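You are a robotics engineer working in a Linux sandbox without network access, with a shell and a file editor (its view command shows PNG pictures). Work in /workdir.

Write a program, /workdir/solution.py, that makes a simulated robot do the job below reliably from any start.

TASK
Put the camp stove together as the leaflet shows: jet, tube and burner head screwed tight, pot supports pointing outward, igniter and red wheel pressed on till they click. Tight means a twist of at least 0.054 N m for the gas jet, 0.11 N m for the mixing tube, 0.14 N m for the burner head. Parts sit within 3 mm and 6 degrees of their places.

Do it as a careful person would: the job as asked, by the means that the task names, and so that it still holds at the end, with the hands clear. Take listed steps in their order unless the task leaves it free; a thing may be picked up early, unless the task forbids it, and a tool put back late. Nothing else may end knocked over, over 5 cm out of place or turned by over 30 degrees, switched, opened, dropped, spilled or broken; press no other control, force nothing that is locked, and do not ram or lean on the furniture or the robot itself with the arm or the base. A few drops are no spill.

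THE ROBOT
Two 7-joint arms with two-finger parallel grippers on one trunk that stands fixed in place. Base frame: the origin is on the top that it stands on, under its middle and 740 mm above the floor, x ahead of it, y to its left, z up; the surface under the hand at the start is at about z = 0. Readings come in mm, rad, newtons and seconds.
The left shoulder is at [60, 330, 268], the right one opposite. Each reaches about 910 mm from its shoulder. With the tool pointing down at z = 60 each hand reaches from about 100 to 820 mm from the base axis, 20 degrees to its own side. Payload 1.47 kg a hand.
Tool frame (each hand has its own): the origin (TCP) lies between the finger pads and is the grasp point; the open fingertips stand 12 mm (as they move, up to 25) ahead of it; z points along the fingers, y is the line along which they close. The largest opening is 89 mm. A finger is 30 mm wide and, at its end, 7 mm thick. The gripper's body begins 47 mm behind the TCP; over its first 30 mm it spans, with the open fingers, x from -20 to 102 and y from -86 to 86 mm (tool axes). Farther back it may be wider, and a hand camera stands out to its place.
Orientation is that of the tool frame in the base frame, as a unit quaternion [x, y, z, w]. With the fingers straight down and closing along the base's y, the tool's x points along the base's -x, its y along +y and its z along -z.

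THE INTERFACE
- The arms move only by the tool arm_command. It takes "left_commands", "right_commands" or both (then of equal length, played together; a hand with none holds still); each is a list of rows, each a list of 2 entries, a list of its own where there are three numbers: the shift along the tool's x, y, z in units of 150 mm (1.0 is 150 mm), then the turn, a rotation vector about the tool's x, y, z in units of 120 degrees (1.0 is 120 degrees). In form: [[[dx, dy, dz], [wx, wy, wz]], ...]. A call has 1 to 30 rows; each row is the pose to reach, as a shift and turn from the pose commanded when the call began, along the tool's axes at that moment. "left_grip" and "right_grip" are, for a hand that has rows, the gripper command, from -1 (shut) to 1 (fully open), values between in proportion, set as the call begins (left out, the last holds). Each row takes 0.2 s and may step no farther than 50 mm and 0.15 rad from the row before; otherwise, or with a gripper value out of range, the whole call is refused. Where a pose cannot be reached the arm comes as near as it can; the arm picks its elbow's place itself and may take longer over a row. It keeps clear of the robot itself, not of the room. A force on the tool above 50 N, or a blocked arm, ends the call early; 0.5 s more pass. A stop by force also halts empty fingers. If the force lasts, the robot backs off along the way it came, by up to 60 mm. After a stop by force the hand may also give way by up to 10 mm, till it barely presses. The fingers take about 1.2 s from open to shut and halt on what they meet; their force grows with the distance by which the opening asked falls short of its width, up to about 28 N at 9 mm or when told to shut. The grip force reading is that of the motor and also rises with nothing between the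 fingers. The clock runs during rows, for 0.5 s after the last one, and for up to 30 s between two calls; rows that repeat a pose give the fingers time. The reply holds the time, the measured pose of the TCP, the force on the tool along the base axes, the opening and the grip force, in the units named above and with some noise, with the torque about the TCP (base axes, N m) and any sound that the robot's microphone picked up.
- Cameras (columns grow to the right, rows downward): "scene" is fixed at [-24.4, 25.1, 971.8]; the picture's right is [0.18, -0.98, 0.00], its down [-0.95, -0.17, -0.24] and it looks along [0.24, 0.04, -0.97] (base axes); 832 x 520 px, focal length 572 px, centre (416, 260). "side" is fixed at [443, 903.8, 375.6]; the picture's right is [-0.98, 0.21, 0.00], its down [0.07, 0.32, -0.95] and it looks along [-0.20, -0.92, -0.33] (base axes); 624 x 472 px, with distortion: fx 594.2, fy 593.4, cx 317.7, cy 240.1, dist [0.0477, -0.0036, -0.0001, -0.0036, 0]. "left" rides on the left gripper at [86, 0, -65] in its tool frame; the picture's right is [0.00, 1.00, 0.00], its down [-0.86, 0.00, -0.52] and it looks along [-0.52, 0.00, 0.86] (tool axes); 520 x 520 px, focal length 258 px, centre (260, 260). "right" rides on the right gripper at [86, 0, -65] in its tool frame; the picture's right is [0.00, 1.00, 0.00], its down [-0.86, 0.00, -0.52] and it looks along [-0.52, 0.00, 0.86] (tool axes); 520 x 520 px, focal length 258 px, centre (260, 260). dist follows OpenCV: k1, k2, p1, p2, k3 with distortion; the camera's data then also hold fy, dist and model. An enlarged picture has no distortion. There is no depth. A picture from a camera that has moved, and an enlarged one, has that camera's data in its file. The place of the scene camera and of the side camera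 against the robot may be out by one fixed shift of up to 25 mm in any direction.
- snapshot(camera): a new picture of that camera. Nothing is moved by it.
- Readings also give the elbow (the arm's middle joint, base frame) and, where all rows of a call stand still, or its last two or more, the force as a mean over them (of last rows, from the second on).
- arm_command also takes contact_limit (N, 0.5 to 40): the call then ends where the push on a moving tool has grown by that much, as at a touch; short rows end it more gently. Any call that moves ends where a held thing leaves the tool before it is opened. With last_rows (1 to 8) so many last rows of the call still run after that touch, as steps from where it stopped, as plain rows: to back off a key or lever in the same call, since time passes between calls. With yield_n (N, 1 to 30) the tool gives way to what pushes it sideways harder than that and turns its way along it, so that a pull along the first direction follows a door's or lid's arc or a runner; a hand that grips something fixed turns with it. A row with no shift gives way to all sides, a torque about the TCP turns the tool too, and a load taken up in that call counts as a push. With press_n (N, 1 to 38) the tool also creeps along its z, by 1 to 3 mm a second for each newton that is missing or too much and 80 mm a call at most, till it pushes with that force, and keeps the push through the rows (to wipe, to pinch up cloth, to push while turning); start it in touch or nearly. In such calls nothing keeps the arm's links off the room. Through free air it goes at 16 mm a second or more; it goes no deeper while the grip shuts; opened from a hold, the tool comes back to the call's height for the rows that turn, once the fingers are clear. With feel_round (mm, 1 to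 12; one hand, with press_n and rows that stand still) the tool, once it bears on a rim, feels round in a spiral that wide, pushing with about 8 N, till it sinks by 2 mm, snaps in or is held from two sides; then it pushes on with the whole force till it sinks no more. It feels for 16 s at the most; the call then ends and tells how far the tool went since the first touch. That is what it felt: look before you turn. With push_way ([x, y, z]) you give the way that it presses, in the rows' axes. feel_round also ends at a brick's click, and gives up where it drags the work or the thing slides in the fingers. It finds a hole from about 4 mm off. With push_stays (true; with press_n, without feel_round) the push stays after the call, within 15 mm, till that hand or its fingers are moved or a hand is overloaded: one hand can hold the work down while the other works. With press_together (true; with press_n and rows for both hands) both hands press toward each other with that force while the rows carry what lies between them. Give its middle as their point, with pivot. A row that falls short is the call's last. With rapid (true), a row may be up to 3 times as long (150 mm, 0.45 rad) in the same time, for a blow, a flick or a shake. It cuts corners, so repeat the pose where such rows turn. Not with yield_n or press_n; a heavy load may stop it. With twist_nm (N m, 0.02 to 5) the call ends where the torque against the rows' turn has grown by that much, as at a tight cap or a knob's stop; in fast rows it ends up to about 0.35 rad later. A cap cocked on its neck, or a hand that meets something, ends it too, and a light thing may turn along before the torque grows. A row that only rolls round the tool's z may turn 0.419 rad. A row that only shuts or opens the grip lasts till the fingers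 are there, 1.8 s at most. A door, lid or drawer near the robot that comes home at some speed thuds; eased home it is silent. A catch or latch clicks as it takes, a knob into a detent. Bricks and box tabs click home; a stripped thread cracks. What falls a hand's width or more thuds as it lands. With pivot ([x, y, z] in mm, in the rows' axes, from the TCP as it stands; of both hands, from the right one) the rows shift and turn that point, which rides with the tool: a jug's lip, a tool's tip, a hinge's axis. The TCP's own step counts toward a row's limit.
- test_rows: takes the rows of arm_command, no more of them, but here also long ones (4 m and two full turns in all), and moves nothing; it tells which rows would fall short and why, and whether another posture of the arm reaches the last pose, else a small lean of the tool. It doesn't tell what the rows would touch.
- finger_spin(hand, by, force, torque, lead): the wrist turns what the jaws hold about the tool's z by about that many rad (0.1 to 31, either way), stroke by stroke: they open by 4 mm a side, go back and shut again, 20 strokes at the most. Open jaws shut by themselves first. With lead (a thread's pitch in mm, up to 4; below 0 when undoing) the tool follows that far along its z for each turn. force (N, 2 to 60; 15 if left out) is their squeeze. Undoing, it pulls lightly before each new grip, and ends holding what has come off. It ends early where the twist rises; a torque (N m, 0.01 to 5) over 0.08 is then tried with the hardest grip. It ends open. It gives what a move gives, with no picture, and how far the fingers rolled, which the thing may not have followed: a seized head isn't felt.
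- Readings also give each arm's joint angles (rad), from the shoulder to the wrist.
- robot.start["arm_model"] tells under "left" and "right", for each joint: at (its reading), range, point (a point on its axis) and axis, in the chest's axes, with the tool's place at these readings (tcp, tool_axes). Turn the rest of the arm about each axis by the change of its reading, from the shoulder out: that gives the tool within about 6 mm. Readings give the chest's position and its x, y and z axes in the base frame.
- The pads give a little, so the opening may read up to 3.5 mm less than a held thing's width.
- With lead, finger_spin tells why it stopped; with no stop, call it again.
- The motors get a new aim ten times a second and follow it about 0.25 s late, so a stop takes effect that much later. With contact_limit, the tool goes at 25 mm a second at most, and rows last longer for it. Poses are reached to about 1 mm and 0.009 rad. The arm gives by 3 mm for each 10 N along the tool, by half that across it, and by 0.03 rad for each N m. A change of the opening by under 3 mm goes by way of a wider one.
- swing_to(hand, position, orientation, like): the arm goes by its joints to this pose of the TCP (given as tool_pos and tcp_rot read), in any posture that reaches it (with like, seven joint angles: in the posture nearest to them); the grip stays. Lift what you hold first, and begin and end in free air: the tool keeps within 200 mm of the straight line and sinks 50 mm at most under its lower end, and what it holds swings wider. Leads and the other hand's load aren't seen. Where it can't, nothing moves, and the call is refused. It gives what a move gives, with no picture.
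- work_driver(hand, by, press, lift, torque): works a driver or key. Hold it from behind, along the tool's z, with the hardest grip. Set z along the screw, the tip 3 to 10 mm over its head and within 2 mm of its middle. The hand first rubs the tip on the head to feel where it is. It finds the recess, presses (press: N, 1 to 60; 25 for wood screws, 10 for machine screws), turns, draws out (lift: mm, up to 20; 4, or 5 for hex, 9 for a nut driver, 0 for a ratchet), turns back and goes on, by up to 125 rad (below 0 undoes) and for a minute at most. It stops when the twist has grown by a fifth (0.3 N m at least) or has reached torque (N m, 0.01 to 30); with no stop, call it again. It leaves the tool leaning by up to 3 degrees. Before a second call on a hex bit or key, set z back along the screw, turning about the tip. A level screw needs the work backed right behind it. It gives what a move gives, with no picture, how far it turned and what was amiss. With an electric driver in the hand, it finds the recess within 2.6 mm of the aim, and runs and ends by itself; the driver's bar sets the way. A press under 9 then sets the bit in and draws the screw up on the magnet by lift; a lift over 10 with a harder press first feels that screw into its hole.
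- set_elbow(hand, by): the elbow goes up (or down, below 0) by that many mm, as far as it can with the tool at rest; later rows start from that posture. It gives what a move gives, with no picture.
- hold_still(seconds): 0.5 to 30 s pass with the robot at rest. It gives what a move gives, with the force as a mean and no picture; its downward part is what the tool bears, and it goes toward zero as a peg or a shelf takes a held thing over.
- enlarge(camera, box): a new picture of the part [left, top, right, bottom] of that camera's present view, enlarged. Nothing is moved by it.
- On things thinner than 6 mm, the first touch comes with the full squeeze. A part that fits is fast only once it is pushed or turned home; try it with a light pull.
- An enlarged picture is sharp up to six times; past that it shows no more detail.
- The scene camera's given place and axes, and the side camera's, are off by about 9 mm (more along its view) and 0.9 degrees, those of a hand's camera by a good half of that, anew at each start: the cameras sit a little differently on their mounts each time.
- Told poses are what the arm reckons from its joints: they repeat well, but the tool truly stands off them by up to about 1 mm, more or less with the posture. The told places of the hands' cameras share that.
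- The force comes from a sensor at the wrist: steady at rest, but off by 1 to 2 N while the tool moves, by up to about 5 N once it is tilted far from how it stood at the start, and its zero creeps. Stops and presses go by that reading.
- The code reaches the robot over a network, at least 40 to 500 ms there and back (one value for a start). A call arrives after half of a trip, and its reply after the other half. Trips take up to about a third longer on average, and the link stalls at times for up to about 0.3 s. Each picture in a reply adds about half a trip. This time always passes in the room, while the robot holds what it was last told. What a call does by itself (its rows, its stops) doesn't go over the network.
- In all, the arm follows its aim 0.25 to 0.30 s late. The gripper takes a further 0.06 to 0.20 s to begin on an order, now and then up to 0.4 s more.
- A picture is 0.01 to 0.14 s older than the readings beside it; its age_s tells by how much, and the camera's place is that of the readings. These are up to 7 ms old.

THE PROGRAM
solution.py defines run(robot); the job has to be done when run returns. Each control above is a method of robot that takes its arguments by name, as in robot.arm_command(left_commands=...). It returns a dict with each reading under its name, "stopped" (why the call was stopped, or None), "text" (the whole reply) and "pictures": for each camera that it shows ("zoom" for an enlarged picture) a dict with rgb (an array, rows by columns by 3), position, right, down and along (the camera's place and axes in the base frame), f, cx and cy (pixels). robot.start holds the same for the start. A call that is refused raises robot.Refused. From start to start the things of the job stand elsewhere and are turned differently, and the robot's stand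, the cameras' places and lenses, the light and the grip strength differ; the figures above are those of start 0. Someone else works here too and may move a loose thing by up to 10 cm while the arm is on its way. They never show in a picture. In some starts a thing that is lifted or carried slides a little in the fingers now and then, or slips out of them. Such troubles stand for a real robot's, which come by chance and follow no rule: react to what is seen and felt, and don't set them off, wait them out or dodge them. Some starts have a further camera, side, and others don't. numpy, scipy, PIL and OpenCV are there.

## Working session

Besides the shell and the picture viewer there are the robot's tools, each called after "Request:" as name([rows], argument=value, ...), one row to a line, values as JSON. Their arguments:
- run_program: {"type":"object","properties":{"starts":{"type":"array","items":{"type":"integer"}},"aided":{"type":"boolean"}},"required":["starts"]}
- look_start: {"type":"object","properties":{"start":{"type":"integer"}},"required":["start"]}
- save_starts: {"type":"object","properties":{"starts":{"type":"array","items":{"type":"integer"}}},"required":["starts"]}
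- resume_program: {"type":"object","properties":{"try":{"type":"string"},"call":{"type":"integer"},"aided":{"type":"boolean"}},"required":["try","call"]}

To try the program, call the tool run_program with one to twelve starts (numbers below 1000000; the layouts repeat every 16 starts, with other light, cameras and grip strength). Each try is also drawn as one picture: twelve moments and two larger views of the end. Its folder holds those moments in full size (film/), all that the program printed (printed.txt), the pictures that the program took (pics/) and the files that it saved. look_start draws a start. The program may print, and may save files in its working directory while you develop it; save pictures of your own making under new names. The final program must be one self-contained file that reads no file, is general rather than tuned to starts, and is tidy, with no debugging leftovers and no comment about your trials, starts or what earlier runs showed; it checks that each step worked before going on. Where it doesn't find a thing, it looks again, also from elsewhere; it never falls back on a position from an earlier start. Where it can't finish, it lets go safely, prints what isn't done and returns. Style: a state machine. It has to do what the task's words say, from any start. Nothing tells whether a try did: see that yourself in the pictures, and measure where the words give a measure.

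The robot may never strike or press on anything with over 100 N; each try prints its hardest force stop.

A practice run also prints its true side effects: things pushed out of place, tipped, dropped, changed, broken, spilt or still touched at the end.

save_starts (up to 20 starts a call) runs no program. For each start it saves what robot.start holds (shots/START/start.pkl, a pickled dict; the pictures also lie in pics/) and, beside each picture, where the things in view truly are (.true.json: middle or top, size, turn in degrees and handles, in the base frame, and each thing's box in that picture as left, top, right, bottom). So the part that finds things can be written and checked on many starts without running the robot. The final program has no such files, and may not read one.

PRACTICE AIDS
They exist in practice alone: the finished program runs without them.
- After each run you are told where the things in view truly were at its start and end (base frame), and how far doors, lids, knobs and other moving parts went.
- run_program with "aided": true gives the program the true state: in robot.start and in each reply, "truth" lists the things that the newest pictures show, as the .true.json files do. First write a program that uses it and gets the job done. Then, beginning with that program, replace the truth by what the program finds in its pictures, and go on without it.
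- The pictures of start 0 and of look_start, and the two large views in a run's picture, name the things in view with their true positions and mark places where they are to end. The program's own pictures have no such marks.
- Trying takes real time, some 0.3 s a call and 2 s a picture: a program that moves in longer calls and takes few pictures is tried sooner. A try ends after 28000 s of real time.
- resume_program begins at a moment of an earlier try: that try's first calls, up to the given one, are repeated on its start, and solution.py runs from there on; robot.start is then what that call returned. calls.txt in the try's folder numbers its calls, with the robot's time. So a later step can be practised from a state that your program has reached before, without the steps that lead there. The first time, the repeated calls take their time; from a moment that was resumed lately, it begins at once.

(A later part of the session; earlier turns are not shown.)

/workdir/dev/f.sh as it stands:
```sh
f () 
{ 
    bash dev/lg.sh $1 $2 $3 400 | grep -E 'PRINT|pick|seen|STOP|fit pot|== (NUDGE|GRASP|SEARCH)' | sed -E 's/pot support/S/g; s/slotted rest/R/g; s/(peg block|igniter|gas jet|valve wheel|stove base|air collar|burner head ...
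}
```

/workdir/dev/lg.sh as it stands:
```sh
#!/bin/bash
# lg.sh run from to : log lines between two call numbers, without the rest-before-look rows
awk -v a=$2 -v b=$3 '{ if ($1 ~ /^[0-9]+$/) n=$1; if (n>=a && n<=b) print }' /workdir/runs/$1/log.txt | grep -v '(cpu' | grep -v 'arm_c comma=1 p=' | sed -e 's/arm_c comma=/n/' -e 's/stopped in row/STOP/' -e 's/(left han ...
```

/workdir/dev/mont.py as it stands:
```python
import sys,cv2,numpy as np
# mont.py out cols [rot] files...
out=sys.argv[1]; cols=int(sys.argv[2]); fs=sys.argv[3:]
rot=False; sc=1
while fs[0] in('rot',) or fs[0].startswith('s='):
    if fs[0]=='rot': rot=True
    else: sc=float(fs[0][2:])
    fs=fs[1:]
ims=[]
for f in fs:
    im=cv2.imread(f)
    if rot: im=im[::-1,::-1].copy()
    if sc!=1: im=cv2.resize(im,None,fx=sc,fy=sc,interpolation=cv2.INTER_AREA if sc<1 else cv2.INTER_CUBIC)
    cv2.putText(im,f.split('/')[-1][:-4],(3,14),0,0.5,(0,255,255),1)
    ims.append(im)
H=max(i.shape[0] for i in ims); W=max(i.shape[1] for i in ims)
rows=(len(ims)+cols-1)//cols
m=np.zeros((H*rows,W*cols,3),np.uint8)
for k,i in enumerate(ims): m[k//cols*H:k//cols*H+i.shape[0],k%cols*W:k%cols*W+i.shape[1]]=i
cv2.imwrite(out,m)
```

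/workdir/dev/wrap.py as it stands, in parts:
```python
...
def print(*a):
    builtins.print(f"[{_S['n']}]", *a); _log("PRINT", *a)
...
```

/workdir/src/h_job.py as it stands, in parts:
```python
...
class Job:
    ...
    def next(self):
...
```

```bash
cd /workdir; source dev/f.sh; cat > dev/pic.py <<'EOF'
import glob,sys
def pic(run,n):
    calls=[l.split() for l in open(f'/workdir/runs/{run}/calls.txt')]
    shots=[int(c[0]) for c in calls if c[-1] in('enlarge','snapshot')]
    pics=sorted(f for f in glob.glob(f'/workdir/runs/{run}/pics/*.png') if '/000_' not in f)
    k=next(i for i,s in enumerate(shots) if s>=n)
    return pics[k]
if __name__=='__main__':
    print(' '.join(pic(a.split(':')[0],int(n)) for a in sys.argv[1:] for n in a.split(':')[1].split(',')))
EOF
python3 dev/mont.py /tmp/m.png 5 s=0.62 $(python3 dev/pic.py 028_start32:182,185,274,280,308 028_start37:199,206,212,298,312 028_start38:186,188,195,220,300 028_start44:148,152,214,268,298 028_start35:148,153,182,230,280); echo "### 38"; f 028_start38 80 215 | head -40;  echo "### 44"; f 028_start44 145 324 | uniq | head -70
```

```text
### 38
 [84] seen: R [486.7 -502.7] ERR=[2.7 -3.7 -0.2]; | missing: []
 pick S right cost=6.9 p=[434.4 -552.3 107.4] r=435 roll=-15 lean=2 push=[]
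 [90] fit S q=0.39 p=[425.6 -542.7 10. ] yaw=-48.9 tilt=2.0 moved=[0.4 0.4 -0. ] ERR=[10. -18.8 28.9]
 pick S right cost=10.5 p=[433.9 -552.1 106.9] r=435 roll=-15 lean=12 push=[]
 [94] seen: R [485.1 -501.1] ERR=[1.1 -2.1 -0.2]; | missing: []
 pick S right cost=10.4 p=[435.8 -553.6 106.9] r=437 roll=-15 lean=12 push=[]
 [99] fit S q=0.25 p=[426.1 -542.6 10. ] yaw=-46.4 tilt=2.0 moved=[0.7 0.7 -0. ] ERR=[10.4 -19. 28.9]
 pick S right cost=11.2 p=[428.2 -546.2 107.1] r=427 roll=-15 lean=8 push=[]
 [103] seen: R [486. -502.2] ERR=[2. -3.2 -0.2]; | missing: []
 pick S right cost=10.8 p=[430.8 -548.7 107.1] r=430 roll=-15 lean=8 push=[]
 [109] fit S q=0.32 p=[424.8 -544.2 10. ] yaw=-46.1 tilt=2.3 moved=[-0.7 -0.7 -0. ] ERR=[10.2 -19.4 28.9]
 pick S right cost=16.5 p=[438.3 -556.5 104.9] r=441 roll=-15 lean=26 push=[]
 [113] seen: R [483.8 -499.3] ERR=[-0.2 -0.3 -0.2]; | missing: []
 pick S right cost=16.0 p=[438.5 -555.9 104.9] r=441 roll=-15 lean=26 push=[]
 [118] fit S q=0.27 p=[426.2 -541.2 10. ] yaw=-48.4 tilt=4.4 moved=[1.4 1.4 -0. ] ERR=[12.8 -15.1 28.8]
 pick S right cost=7.7 p=[499.2 -481.4 107.4] r=465 roll=-27 lean=2 push=[]
 [123] seen: R [486.1 -501.5] ERR=[2.1 -2.5 -0.2];  S [390.4 -503. ] ERR=[0.6 -2.7 -3.4] | missing: []
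 pick S right cost=7.0 p=[502.3 -483.8 107.4] r=468 roll=-26 lean=2 push=[]
 [129] fit S q=0.89 p=[493.8 -475.6 10. ] yaw=-45.8 tilt=1.9 moved=[-0.1 -0.1 -0. ] ERR=[-0.4 -0.4 -1.1]
 pick S right cost=7.0 p=[499.7 -481.3 107.3] r=465 roll=-27 lean=2 push=[]
== GRASP S effort=16
 144 t=197 r n23 conta=4 p=[383. -199.1 109.3] yaw=84 tilt=0.3 F=[0.1 -0.5 0.1] Tz=-0.010 w=2.9 j7=-62 j3=1 STOP 23 touch
 [151] fit S q=0.98 p=[381.1 -204.6 11.8] yaw=83.9 tilt=0.4 moved=[-0.7 -0.6 -0.2] ERR=[-0.6 -0.1 -1. ]
PRINT S: -0.2 mm high, 0.9 mm aside, leaning by 0.2 degrees
 pick S right cost=8.0 p=[465.2 -514.8 107.4] r=445 roll=-21 lean=2 push=[]
 [156] seen: R [486. -501.7] ERR=[2. -2.7 -0.2];  S [385.6 -554.8] ERR=[1.9 1.6 -10.3] | missing: []
 pick S right cost=5.6 p=[467.7 -517.3 107.4] r=449 roll=-22 lean=2 push=[]
 [162] fit S q=0.85 p=[459.5 -509.5 10. ] yaw=-45.6 tilt=1.9 moved=[-0.2 -0.2 -0. ] ERR=[0.4 -0.2 -1.1]
 pick S right cost=5.6 p=[465.7 -515. 107.3] r=446 roll=-21 lean=2 push=[]
== GRASP S effort=4
 177 t=247 r n23 conta=4 p=[369.4 -318.4 109.6] yaw=-97 tilt=0.3 F=[-0.3 -0.5 0.5] Tz=0.000 w=2.9 j7=98 j3=3 STOP 23 touch
 [184] fit S q=0.96 p=[370.1 -312.3 11.5] yaw=-96.5 tilt=0.6 moved=[0.9 1. -0.4] ERR=[0.6 0. -1.2]
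PRINT S: -0.4 mm high, 1.4 mm aside, leaning by 0.7 degrees
 pick S right cost=16.9 p=[376.5 -557.2 35.2] r=390 roll=-100 lean=13 push=[]
 [189] seen: R [483.5 -498.8] ERR=[-0.5 0.2 -0.2];  S [392.5 -532.7] ERR=[0. 30.7 -4. ] | missing: []
PRINT aim: no grip on the S is within reach
 [193] seen: R [483.4 -499. ] ERR=[-0.6 0. -0.2]; | missing: ['S']
== SEARCH S effort=11
 [195] seen: S [425.4 -542.6] ERR=[10.1 -18.5 29. ] | missing: []
 pick S right cost=10.9 p=[431.2 -548.5 107.4] r=431 roll=-15 lean=2 push=[]
### 44
 [149] seen: R [389.3 -217.9] ERR=[5.3 -0.9 -0.2]; S [450.8 -202.8] ERR=[-0.8 -4.3 3.6] | missing: []
 pick S right cost=72.5 p=[398.2 -247.5 41.4] r=348 roll=-32 lean=0 push=[24.7 -8.2 0. ]
 pick S right cost=16.3 p=[490.8 -253.6 30.9] r=438 roll=-30 lean=2 push=[]
 pick S right cost=90.6 p=[434.4 -181.1 45.1] r=403 roll=-2 lean=14 push=[8.6 -24.5 0. ]
 pick S right cost=78.6 p=[465.4 -267.1 40.5] r=410 roll=-29 lean=0 push=[-24.4 9.1 0. ]
 pick S right cost=76.0 p=[393.8 -263. 41.4] r=340 roll=-5 lean=0 push=[25.9 2.7 0. ]
 pick S right cost=16.6 p=[489.3 -256.2 35. ] r=436 roll=-28 lean=3 push=[]
 pick S right cost=90.1 p=[391.1 -236.4 45.3] r=344 roll=-85 lean=14 push=[9.1 -24.4 0. ]
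 pick S right cost=76.4 p=[467.4 -266.7 42.2] r=412 roll=-7 lean=0 push=[-26. -1. 0.]
 pick S right cost=88.1 p=[455.7 -271.6 45.3] r=400 roll=6 lean=14 push=[-25.1 -6.6 0. ]
 pick S right cost=75.4 p=[392.8 -248.3 42.4] r=343 roll=-37 lean=0 push=[23.9 -10.2 0. ]
 pick S right cost=16.3 p=[489.4 -255.9 30.9] r=436 roll=-30 lean=1 push=[]
 pick S right cost=90.7 p=[390.7 -234.4 45.4] r=344 roll=-87 lean=14 push=[8.6 -24.5 0. ]
 pick S right cost=19.0 p=[477.1 -277.4 34.1] r=420 roll=-26 lean=2 push=[]
 pick S right cost=20.5 p=[481.2 -257. 32.9] r=428 roll=-31 lean=10 push=[]
== GRASP S effort=16
 215 t=391 r n2 conta=5 p=[480.7 -258. 37.8] yaw=-20 tilt=10.2 F=[0.1 -0.2 1.2] Tz=0.010 w=27.6 j7=10 j3=3 STOP 2 touch
PRINT grasp: the fingers didn't shut on the S
 pick S right cost=60.4 p=[481.2 -257. 32.9] r=428 roll=-31 lean=10 push=[]
 [223] seen: R [385.1 -216.3] ERR=[0.1 0.7 -0.2];  S [450.2 -199.9] ERR=[1.2 -2.3 -0.3] | missing: []
 pick S right cost=19.0 p=[450.2 -188.6 31.4] r=415 roll=44 lean=15 push=[]
 pick S right cost=78.7 p=[446.7 -301.8 38.3] r=388 roll=-66 lean=0 push=[-12.2 22.9 0. ]
 pick S right cost=12.0 p=[469. -276.1 36.6] r=413 roll=-51 lean=7 push=[]
 pick S right cost=15.6 p=[493.6 -222.9 31.8] r=447 roll=10 lean=2 push=[]
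 pick S right cost=54.3 p=[493.6 -222.9 31.8] r=447 roll=10 lean=2 push=[]
 [245] seen: R [390.2 -218.1] ERR=[5.2 -1.1 -0.2]; S [453.7 -197.1] ERR=[2.1 1.4 1.6] | missing: []
 pick S right cost=79.4 p=[400.3 -254.3 39.4] r=349 roll=-31 lean=0 push=[24.6 -8.3 0. ]
 pick S right cost=17.0 p=[494. -245.1 32.9] r=442 roll=-22 lean=2 push=[]
 pick S right cost=90.2 p=[435. -180.2 45.1] r=404 roll=-1 lean=14 push=[9.3 -24.3 0. ]
 pick S right cost=77.9 p=[390.1 -255.3 40.4] r=338 roll=-14 lean=0 push=[26. -0.4 0. ]
 pick S right cost=17.1 p=[486.8 -262.7 31.3] r=432 roll=-28 lean=0 push=[]
 pick S right cost=53.7 p=[490.1 -255.8 31.9] r=436 roll=-33 lean=2 push=[]
== GRASP S effort=31
PRINT grasp: the fingers didn't shut on the S
 pick S right cost=78.2 p=[490.1 -255.8 31.9] r=436 roll=147 lean=2 push=[]
 [278] seen: S [428.8 -290.6] ERR=[15.4 -8.8 -3.5] | missing: []
 pick S right cost=6.6 p=[436.3 -275.6 36.3] r=380 roll=-117 lean=7 push=[]
 pick S right cost=9.8 p=[450.6 -301.8 32.7] r=392 roll=-114 lean=1 push=[]
 pick S right cost=81.4 p=[442.1 -281.7 36.9] r=385 roll=16 lean=0 push=[40.4 17.5 0. ]
 pick S right cost=19.7 p=[497.3 -210.5 36.3] r=453 roll=55 lean=16 push=[]
== SEARCH S effort=40
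 [300] seen: S [4.9 -239.9] ERR=[-168. -267.9 -56.4] | missing: []
PRINT approach: no grip on the S is within reach
 [304] seen: R [385.2 -218.4] | missing: ['S']
== SEARCH S effort=50
 [305] seen: S [-10.3 -241.2] ERR=[-181.9 -246.4 -54.8] | missing: []
 pick S right cost=110.0 p=[96.8 -210.6 27.3] r=125 roll=19 lean=28 push=[-44. -1.3 0. ]
 [309] seen: | missing: []
PRINT the S isn't where it was
== SEARCH S effort=54
 [311] seen: S [9.9 -235.1] ERR=[-250.5 -254.4 -36.1] | missing: []
 pick S right cost=103.8 p=[-87.1 -290.7 36.9] r=152 roll=-88 lean=28 push=[5.9 25.3 0. ]
 [315] seen: | missing: []
PRINT the S isn't where it was
== SEARCH S effort=58
 [317] seen: S [281.2 -213.7] ERR=[-113.7 13. 13.7] | missing: []
 pick S right cost=82.9 p=[339.7 -197.6 42.4] r=309 roll=44 lean=0 push=[-9.1 -24.4 0. ]
 [321] seen: R [384.7 -216. ] ERR=[-0.3 1. -0.2]; | missing: []
PRINT the S isn't where it was
PRINT Not done: S
```

View /tmp/m.png

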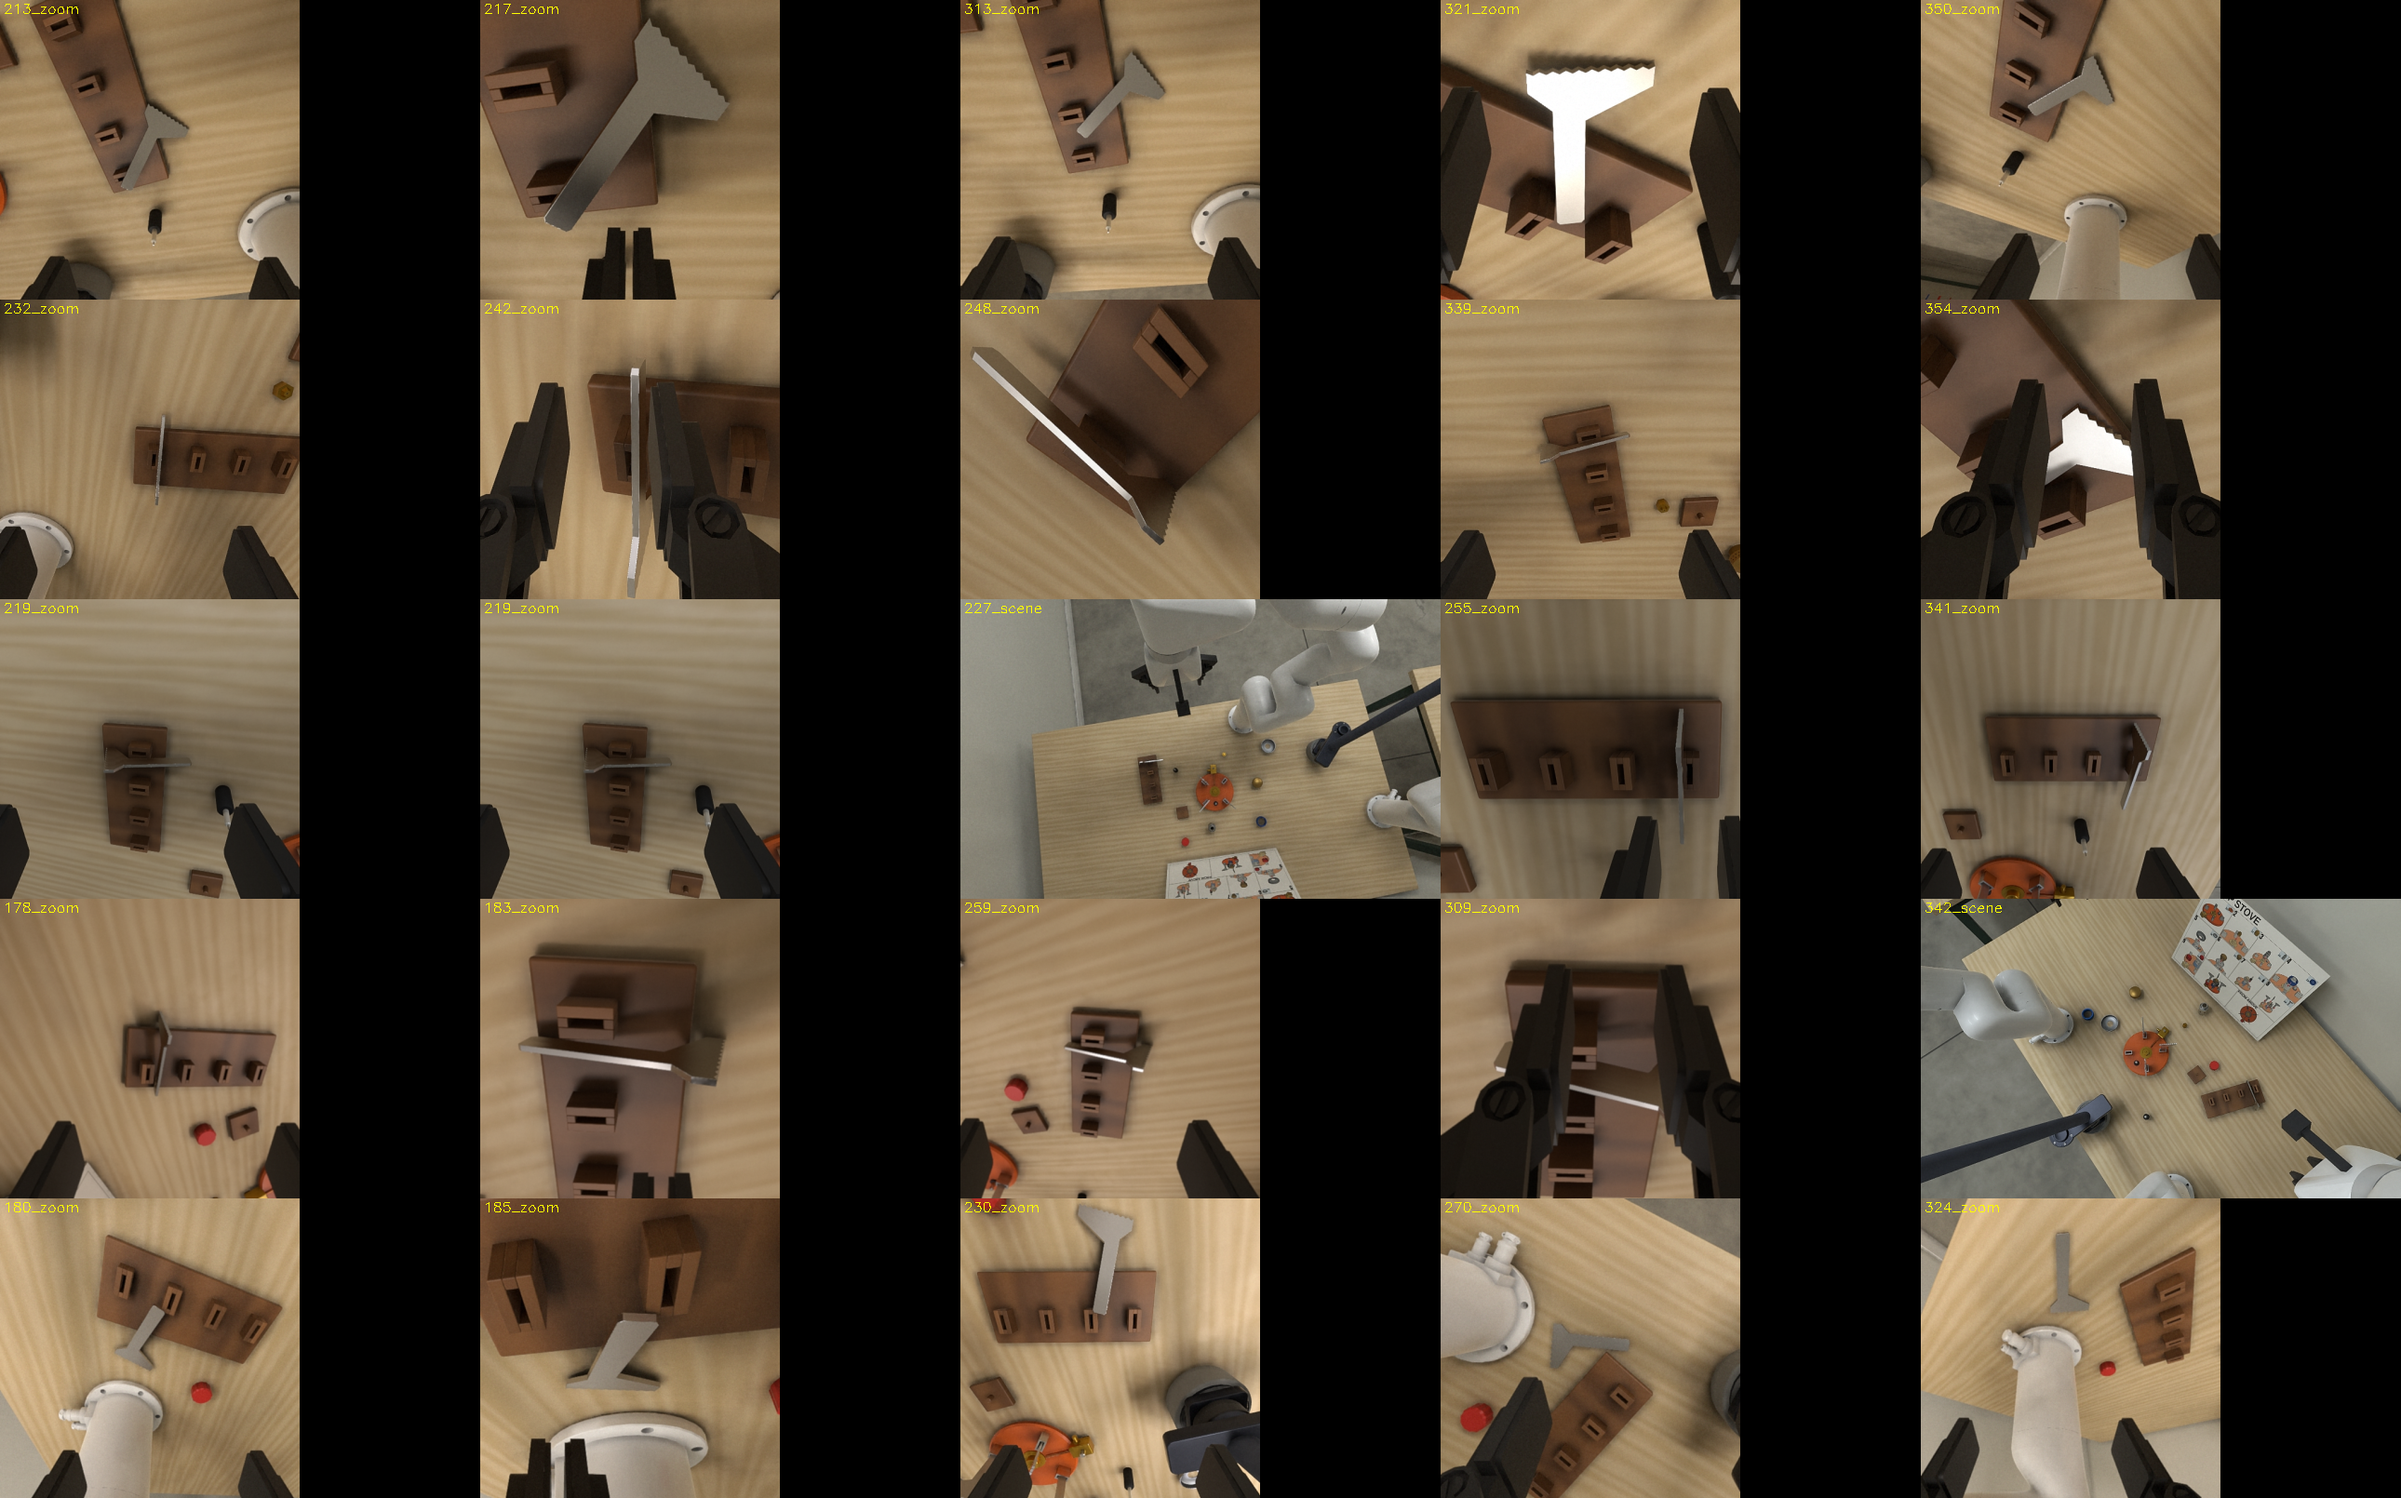

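```bash
cd /workdir; source dev/f.sh; bash dev/lg.sh 028_start37 194 203 230 | grep ' t='; bash dev/lg.sh 027_start5 186 189 230 | grep ' t='; grep -l forearm runs/*/log.txt; echo "### 40"; bash dev/lg.sh 028_start40 44 92 200 | sed -E 's/pot support/S/g; s/slotted rest/R/g; s/(peg block|igniter|gas jet|valve wheel|air collar|burner head|mixing tube|wind guard) \[[^;|]*;?//g' | cut -c1-150; bash dev/lg.sh 028_start40 135 143 150; echo "### 33";  bash dev/lg.sh 028_start33 52 93 150 | grep -E 'fit pot|STOP|grip=-1'; python3 dev/mont.py /tmp/m.png 4 s=0.6 $(python3 dev/pic.py 028_start40:48,58,76,84 028_start33:50,62,86,92)
```

```text
 196 t=301 r swing p=[195.2 -85.5 200.5] yaw=100 tilt=3.9 F=[-0.2 -0.3 -0.1] Tz=0.010 w=88.7 j7=-40 j3=-0 
 197 t=302 r n1 grip=1.0 p=[195.3 -85.3 200.6] yaw=100 tilt=4.2 F=[0. 0.1 0.2] Tz=0.010 w=88.7 j7=-40 j3=-0 
 200 t=313 r swing p=[200.6 -179.2 186.6] yaw=32 tilt=0.5 F=[0. 0.5 0.2] Tz=0.000 w=88.7 j7=39 j3=-25 stopped the arm was blocked (forearm on something outside); the commanded po 
 202 t=317 r n3 grip=1.0 p=[200.1 -167.1 198.6] yaw=48 tilt=13.8 F=[0.1 -0.5 0.3] Tz=0.000 w=88.7 j7=23 j3=-33 
 186 t=302 r n8 p=[225.1 -170.4 199.8] yaw=-171 tilt=4.2 F=[-0.2 0.3 -0.2] Tz=-0.010 w=19.6 j7=-136 j3=-16 
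 187 t=307 r swing p=[196. -176.5 200.1] yaw=8 tilt=3.7 F=[-0.1 0.1 -0.1] Tz=-0.020 w=19.6 j7=51 j3=-15 stopped the arm was blocked (forearm on something outside); the commanded po 
 189 t=313 r swing p=[226.3 -171.1 199.9] yaw=-171 tilt=3.9 F=[0. 0.1 -0.2] Tz=0.000 w=19.6 j7=-148 j3=-1 
runs/027_start5/log.txt
runs/028_start37/log.txt
### 40
 44 t=75 r n6 p=[141.9 -190.7 136.9] yaw=99 tilt=15.1 F=[0.1 -0.7 0.4] Tz=0.010 w=2.8 j7=-27 j3=0 
PRINT drop from 121 aside 0
 45 t=77 r n3 p=[141.8 -190.5 226.7] yaw=99 tilt=15.1 F=[-0.1 0. 0.4] Tz=0.010 w=2.8 j7=-29 j3=1 
 46 t=78 r n3 grip=-0.78 p=[141.4 -190.8 257.2] yaw=99 tilt=15.0 F=[-0.2 -0.4 0.6] Tz=0.020 w=10.0 j7=-30 j3=1 ['heard: thud']
 48 t=81 r n1 grip=1.0 p=[141.4 -190.7 257. ] yaw=99 tilt=15.1 F=[-0.1 -0.2 1. ] Tz=0.010 w=88.8 j7=-30 j3=1 
 [50] seen: R [214.5 -187.5] ERR=[0.5 0.5 -0.2]; S [142. -189.9] ERR=[-2.2 6.2 -8. ] | missing: []
== NEXT S effort=1
== APPROACH S effort=2
 pick S right cost=16.0 p=[142.1 -190.9 106.5] r=162 roll=40 lean=15 push=[]
 52 t=85 r n2 grip=1.0 p=[140.5 -179.4 200.3] yaw=99 tilt=15.2 F=[0.2 -0.4 0.9] Tz=0.000 w=88.8 j7=-28 j3=2 
 [54] seen: R [214.3 -187.3] ERR=[0.3 0.7 -0.2] | missing: []
== AIM S effort=3
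 pick S right cost=16.0 p=[141.9 -190.8 106.5] r=162 roll=40 lean=15 push=[]
 55 t=88 r n2 grip=-0.48 p=[139.9 -179.2 150. ] yaw=99 tilt=15.2 F=[-0.2 -0.1 1. ] Tz=0.020 w=23.2 j7=-27 j3=2 
 [57] fit R q=0.76 p=[213.8 -187. 0. ] yaw=-80.5 tilt=0.0 moved=[-0.5 0.3 0. ] ERR=[-0.2 1. -0.2]
 [59] fit S q=0.66 p=[141.2 -189.5 10. ] yaw=-79.0 tilt=2.8 moved=[-0. -0. 0.] ERR=[-1.1 6.9 -8.1]
 pick S right cost=14.3 p=[145.3 -192.8 107.1] r=162 roll=43 lean=8 push=[]
== GRASP S effort=4
 60 t=92 r n2 p=[146. -188.9 134. ] yaw=101 tilt=8.1 F=[-0.2 -0.5 0.6] Tz=0.010 w=23.2 j7=-34 j3=-5 
 61 t=94 r n3 conta=8 p=[145.1 -193.1 107.3] yaw=101 tilt=8.2 F=[0. -0.4 0. ] Tz=0.010 w=22.8 j7=-34 j3=-5 
 62 t=96 r n1 grip=-1.0 p=[145. -193.1 107. ] yaw=101 tilt=8.2 F=[-0.2 -0.2 0.2] Tz=0.000 w=2.8 j7=-34 j3=-5 
 63 t=98 r n6 p=[145.1 -192.9 136.7] yaw=101 tilt=8.1 F=[0. -0.4 -0.1] Tz=0.010 w=2.8 j7=-34 j3=-4 
== CARRY S effort=5
 64 t=99 r n3 p=[145.7 -192.8 252.9] yaw=101 tilt=8.1 F=[0.2 -0.5 0.2] Tz=0.000 w=2.8 j7=-35 j3=-3 
 65 t=101 r swing p=[274.3 46.8 252.2] yaw=28 tilt=9.9 F=[0.1 -0.4 -0.2] Tz=0.000 w=2.8 j7=28 j3=1 
 66 t=102 r n3 p=[273.7 46.3 149.6] yaw=28 tilt=9.8 F=[0.1 -0.7 -0.3] Tz=-0.010 w=2.8 j7=27 j3=2 
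 [68] fit stove base q=0.77 p=[323.2 71.5 0.4] yaw=162.8 tilt=0.1 moved=[0. -0.8 0.4] ERR=[0.6 0. 1.6]
== LOWER S effort=6
 70 t=106 r n2 p=[273.6 46.3 151.1] yaw=28 tilt=9.8 F=[0.1 -0.3 -0.4] Tz=0.000 w=2.8 j7=27 j3=2 
 71 t=107 r n2 p=[273.6 45. 151.7] yaw=28 tilt=9.8 F=[0.2 -0.3 0.1] Tz=-0.010 w=2.8 j7=27 j3=2 
 72 t=112 r n23 conta=4 p=[274. 45. 107.8] yaw=28 tilt=10.1 F=[-2.1 -0.5 1.3] Tz=0.010 w=2.8 j7=26 j3=3 
 73 t=114 r n1 grip=-0.75 p=[274.6 45.2 107.1] yaw=28 tilt=9.8 F=[0.3 -0.3 -0.1] Tz=0.000 w=10.8 j7=27 j3=3 
== CHECK S effort=7
 74 t=115 r n3 p=[280.4 48.7 149.8] yaw=28 tilt=9.8 F=[0.1 -0.1 0.5] Tz=0.000 w=10.8 j7=27 j3=3 
 75 t=117 r n8 grip=1.0 p=[274. 46.1 150.1] yaw=-30 tilt=0.4 F=[0. -0.4 -0.4] Tz=0.010 w=88.8 j7=90 j3=4 
 [77] fit stove base q=0.82 p=[322.8 72.2 0.3] yaw=162.7 tilt=0.2 moved=[-0.5 0.7 0.3] ERR=[0.2 0.7 1.6]
 [79] fit S q=0.36 p=[273. 46. 22.9] yaw=-151.1 tilt=4.3 moved=[-1.1 -0.6 10.5] ERR=[3. 0.4 2.5]
 80 t=122 r n5 grip=1.0 p=[273.9 46. 150. ] yaw=-60 tilt=0.0 F=[0. -0.3 0. ] Tz=0.010 w=88.8 j7=120 j3=5 
 [82] fit stove base q=0.84 p=[323. 71.9 0.2] yaw=162.7 tilt=0.1 moved=[0.2 -0.3 0.2] ERR=[0.4 0.5 1.5]
 [84] fit S q=0.28 p=[273. 47.2 18.6] yaw=-151.7 tilt=4.8 moved=[-1.3 0.7 6.3] ERR=[2.4 1.6 -2. ]
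 85 t=128 r n5 grip=1.0 p=[273.8 46. 149.9] yaw=-90 tilt=0.0 F=[0.3 -0.1 -0.3] Tz=0.010 w=88.8 j7=150 j3=6 
 [87] fit stove base q=0.81 p=[322.9 72.1 0.2] yaw=162.8 tilt=0.1 moved=[-0.1 0.1 0.2] ERR=[0.3 0.6 1.5]
 [89] fit S q=0.36 p=[273.4 45.6 18.6] yaw=-150.5 tilt=4.3 moved=[-0.8 -0.8 6.3] ERR=[2.1 1.7 -1.9]
PRINT the S doesn't show in its place
== NEXT S effort=8
== APPROACH S effort=9
 pick S right cost=13.8 p=[189.2 -185.5 107.1] r=194 roll=-129 lean=8 push=[]
 91 t=134 r swing p=[187.7 -179.8 199.4] yaw=-81 tilt=7.9 F=[-0.1 -0.3 0.4] Tz=0.020 w=88.8 j7=136 j3=3 
 92 t=135 r n1 grip=1.0 p=[187.8 -179.4 199.6] yaw=-81 tilt=8.0 F=[-0.1 -0.3 0.2] Tz=0.020 w=88.8 j7=136 j3=3 
 135 t=212 r swing p=[270.3 44.4 252.7] yaw=-152 tilt=0.2 F=[0.6 -1.3 -0.9] Tz=0.000 w=2.8 j7=-147 j3=-1 
 [138] fit stove base q=0.77 p=[323.4 72.2 0.2] yaw=162.8 tilt=0.1 moved=[0.4 0.1 0.2] ERR=[0.7 0.8 1.5]
== LOWER pot support effort=6
 140 t=217 r n14 conta=5 p=[271.1 44.6 208. ] yaw=-152 tilt=0.5 F=[0.6 -0.9 -1.1] Tz=0.010 w=2.8 j7=-147 j3=-0 STOP 5 touch
PRINT lower: the pot support met something on the way down
== RECOVER pot support effort=7
== CARRY pot support effort=8
 143 t=225 r swing p=[350.9 19.2 252.4] yaw=-62 tilt=0.2 F=[0.3 -0.6 -0.8] Tz=0.010 w=2.8 j7=111 j3=11 
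### 33
 [60] fit pot support q=0.68 p=[226.3 -230.7 10. ] yaw=-90.6 tilt=2.2 moved=[0.9 -0. -0. ] ERR=[-0.6 5.3 -8.1]
 63 t=108 r n1 grip=-1.0 p=[224.2 -234.5 107.1] yaw=-91 tilt=8.3 F=[-0.7 -0.1 0.1] Tz=0.020 w=2.7 j7=132 j3=1 
 [80] fit pot support q=0.49 p=[254.3 67. 12.4] yaw=15.5 tilt=5.1 moved=[-0.3 0. 0.4] ERR=[-1.7 -1.6 -7.2]
 [85] fit pot support q=0.45 p=[255.3 66.7 22. ] yaw=12.0 tilt=5.4 moved=[0.6 -0.1 9.9] ERR=[-1.4 1.6 2.3]
 [93] fit pot support q=0.51 p=[254.6 67. 18.9] yaw=10.8 tilt=4.5 moved=[1.2 -0.6 6.5] ERR=[-1.8 0. -0.7]
```

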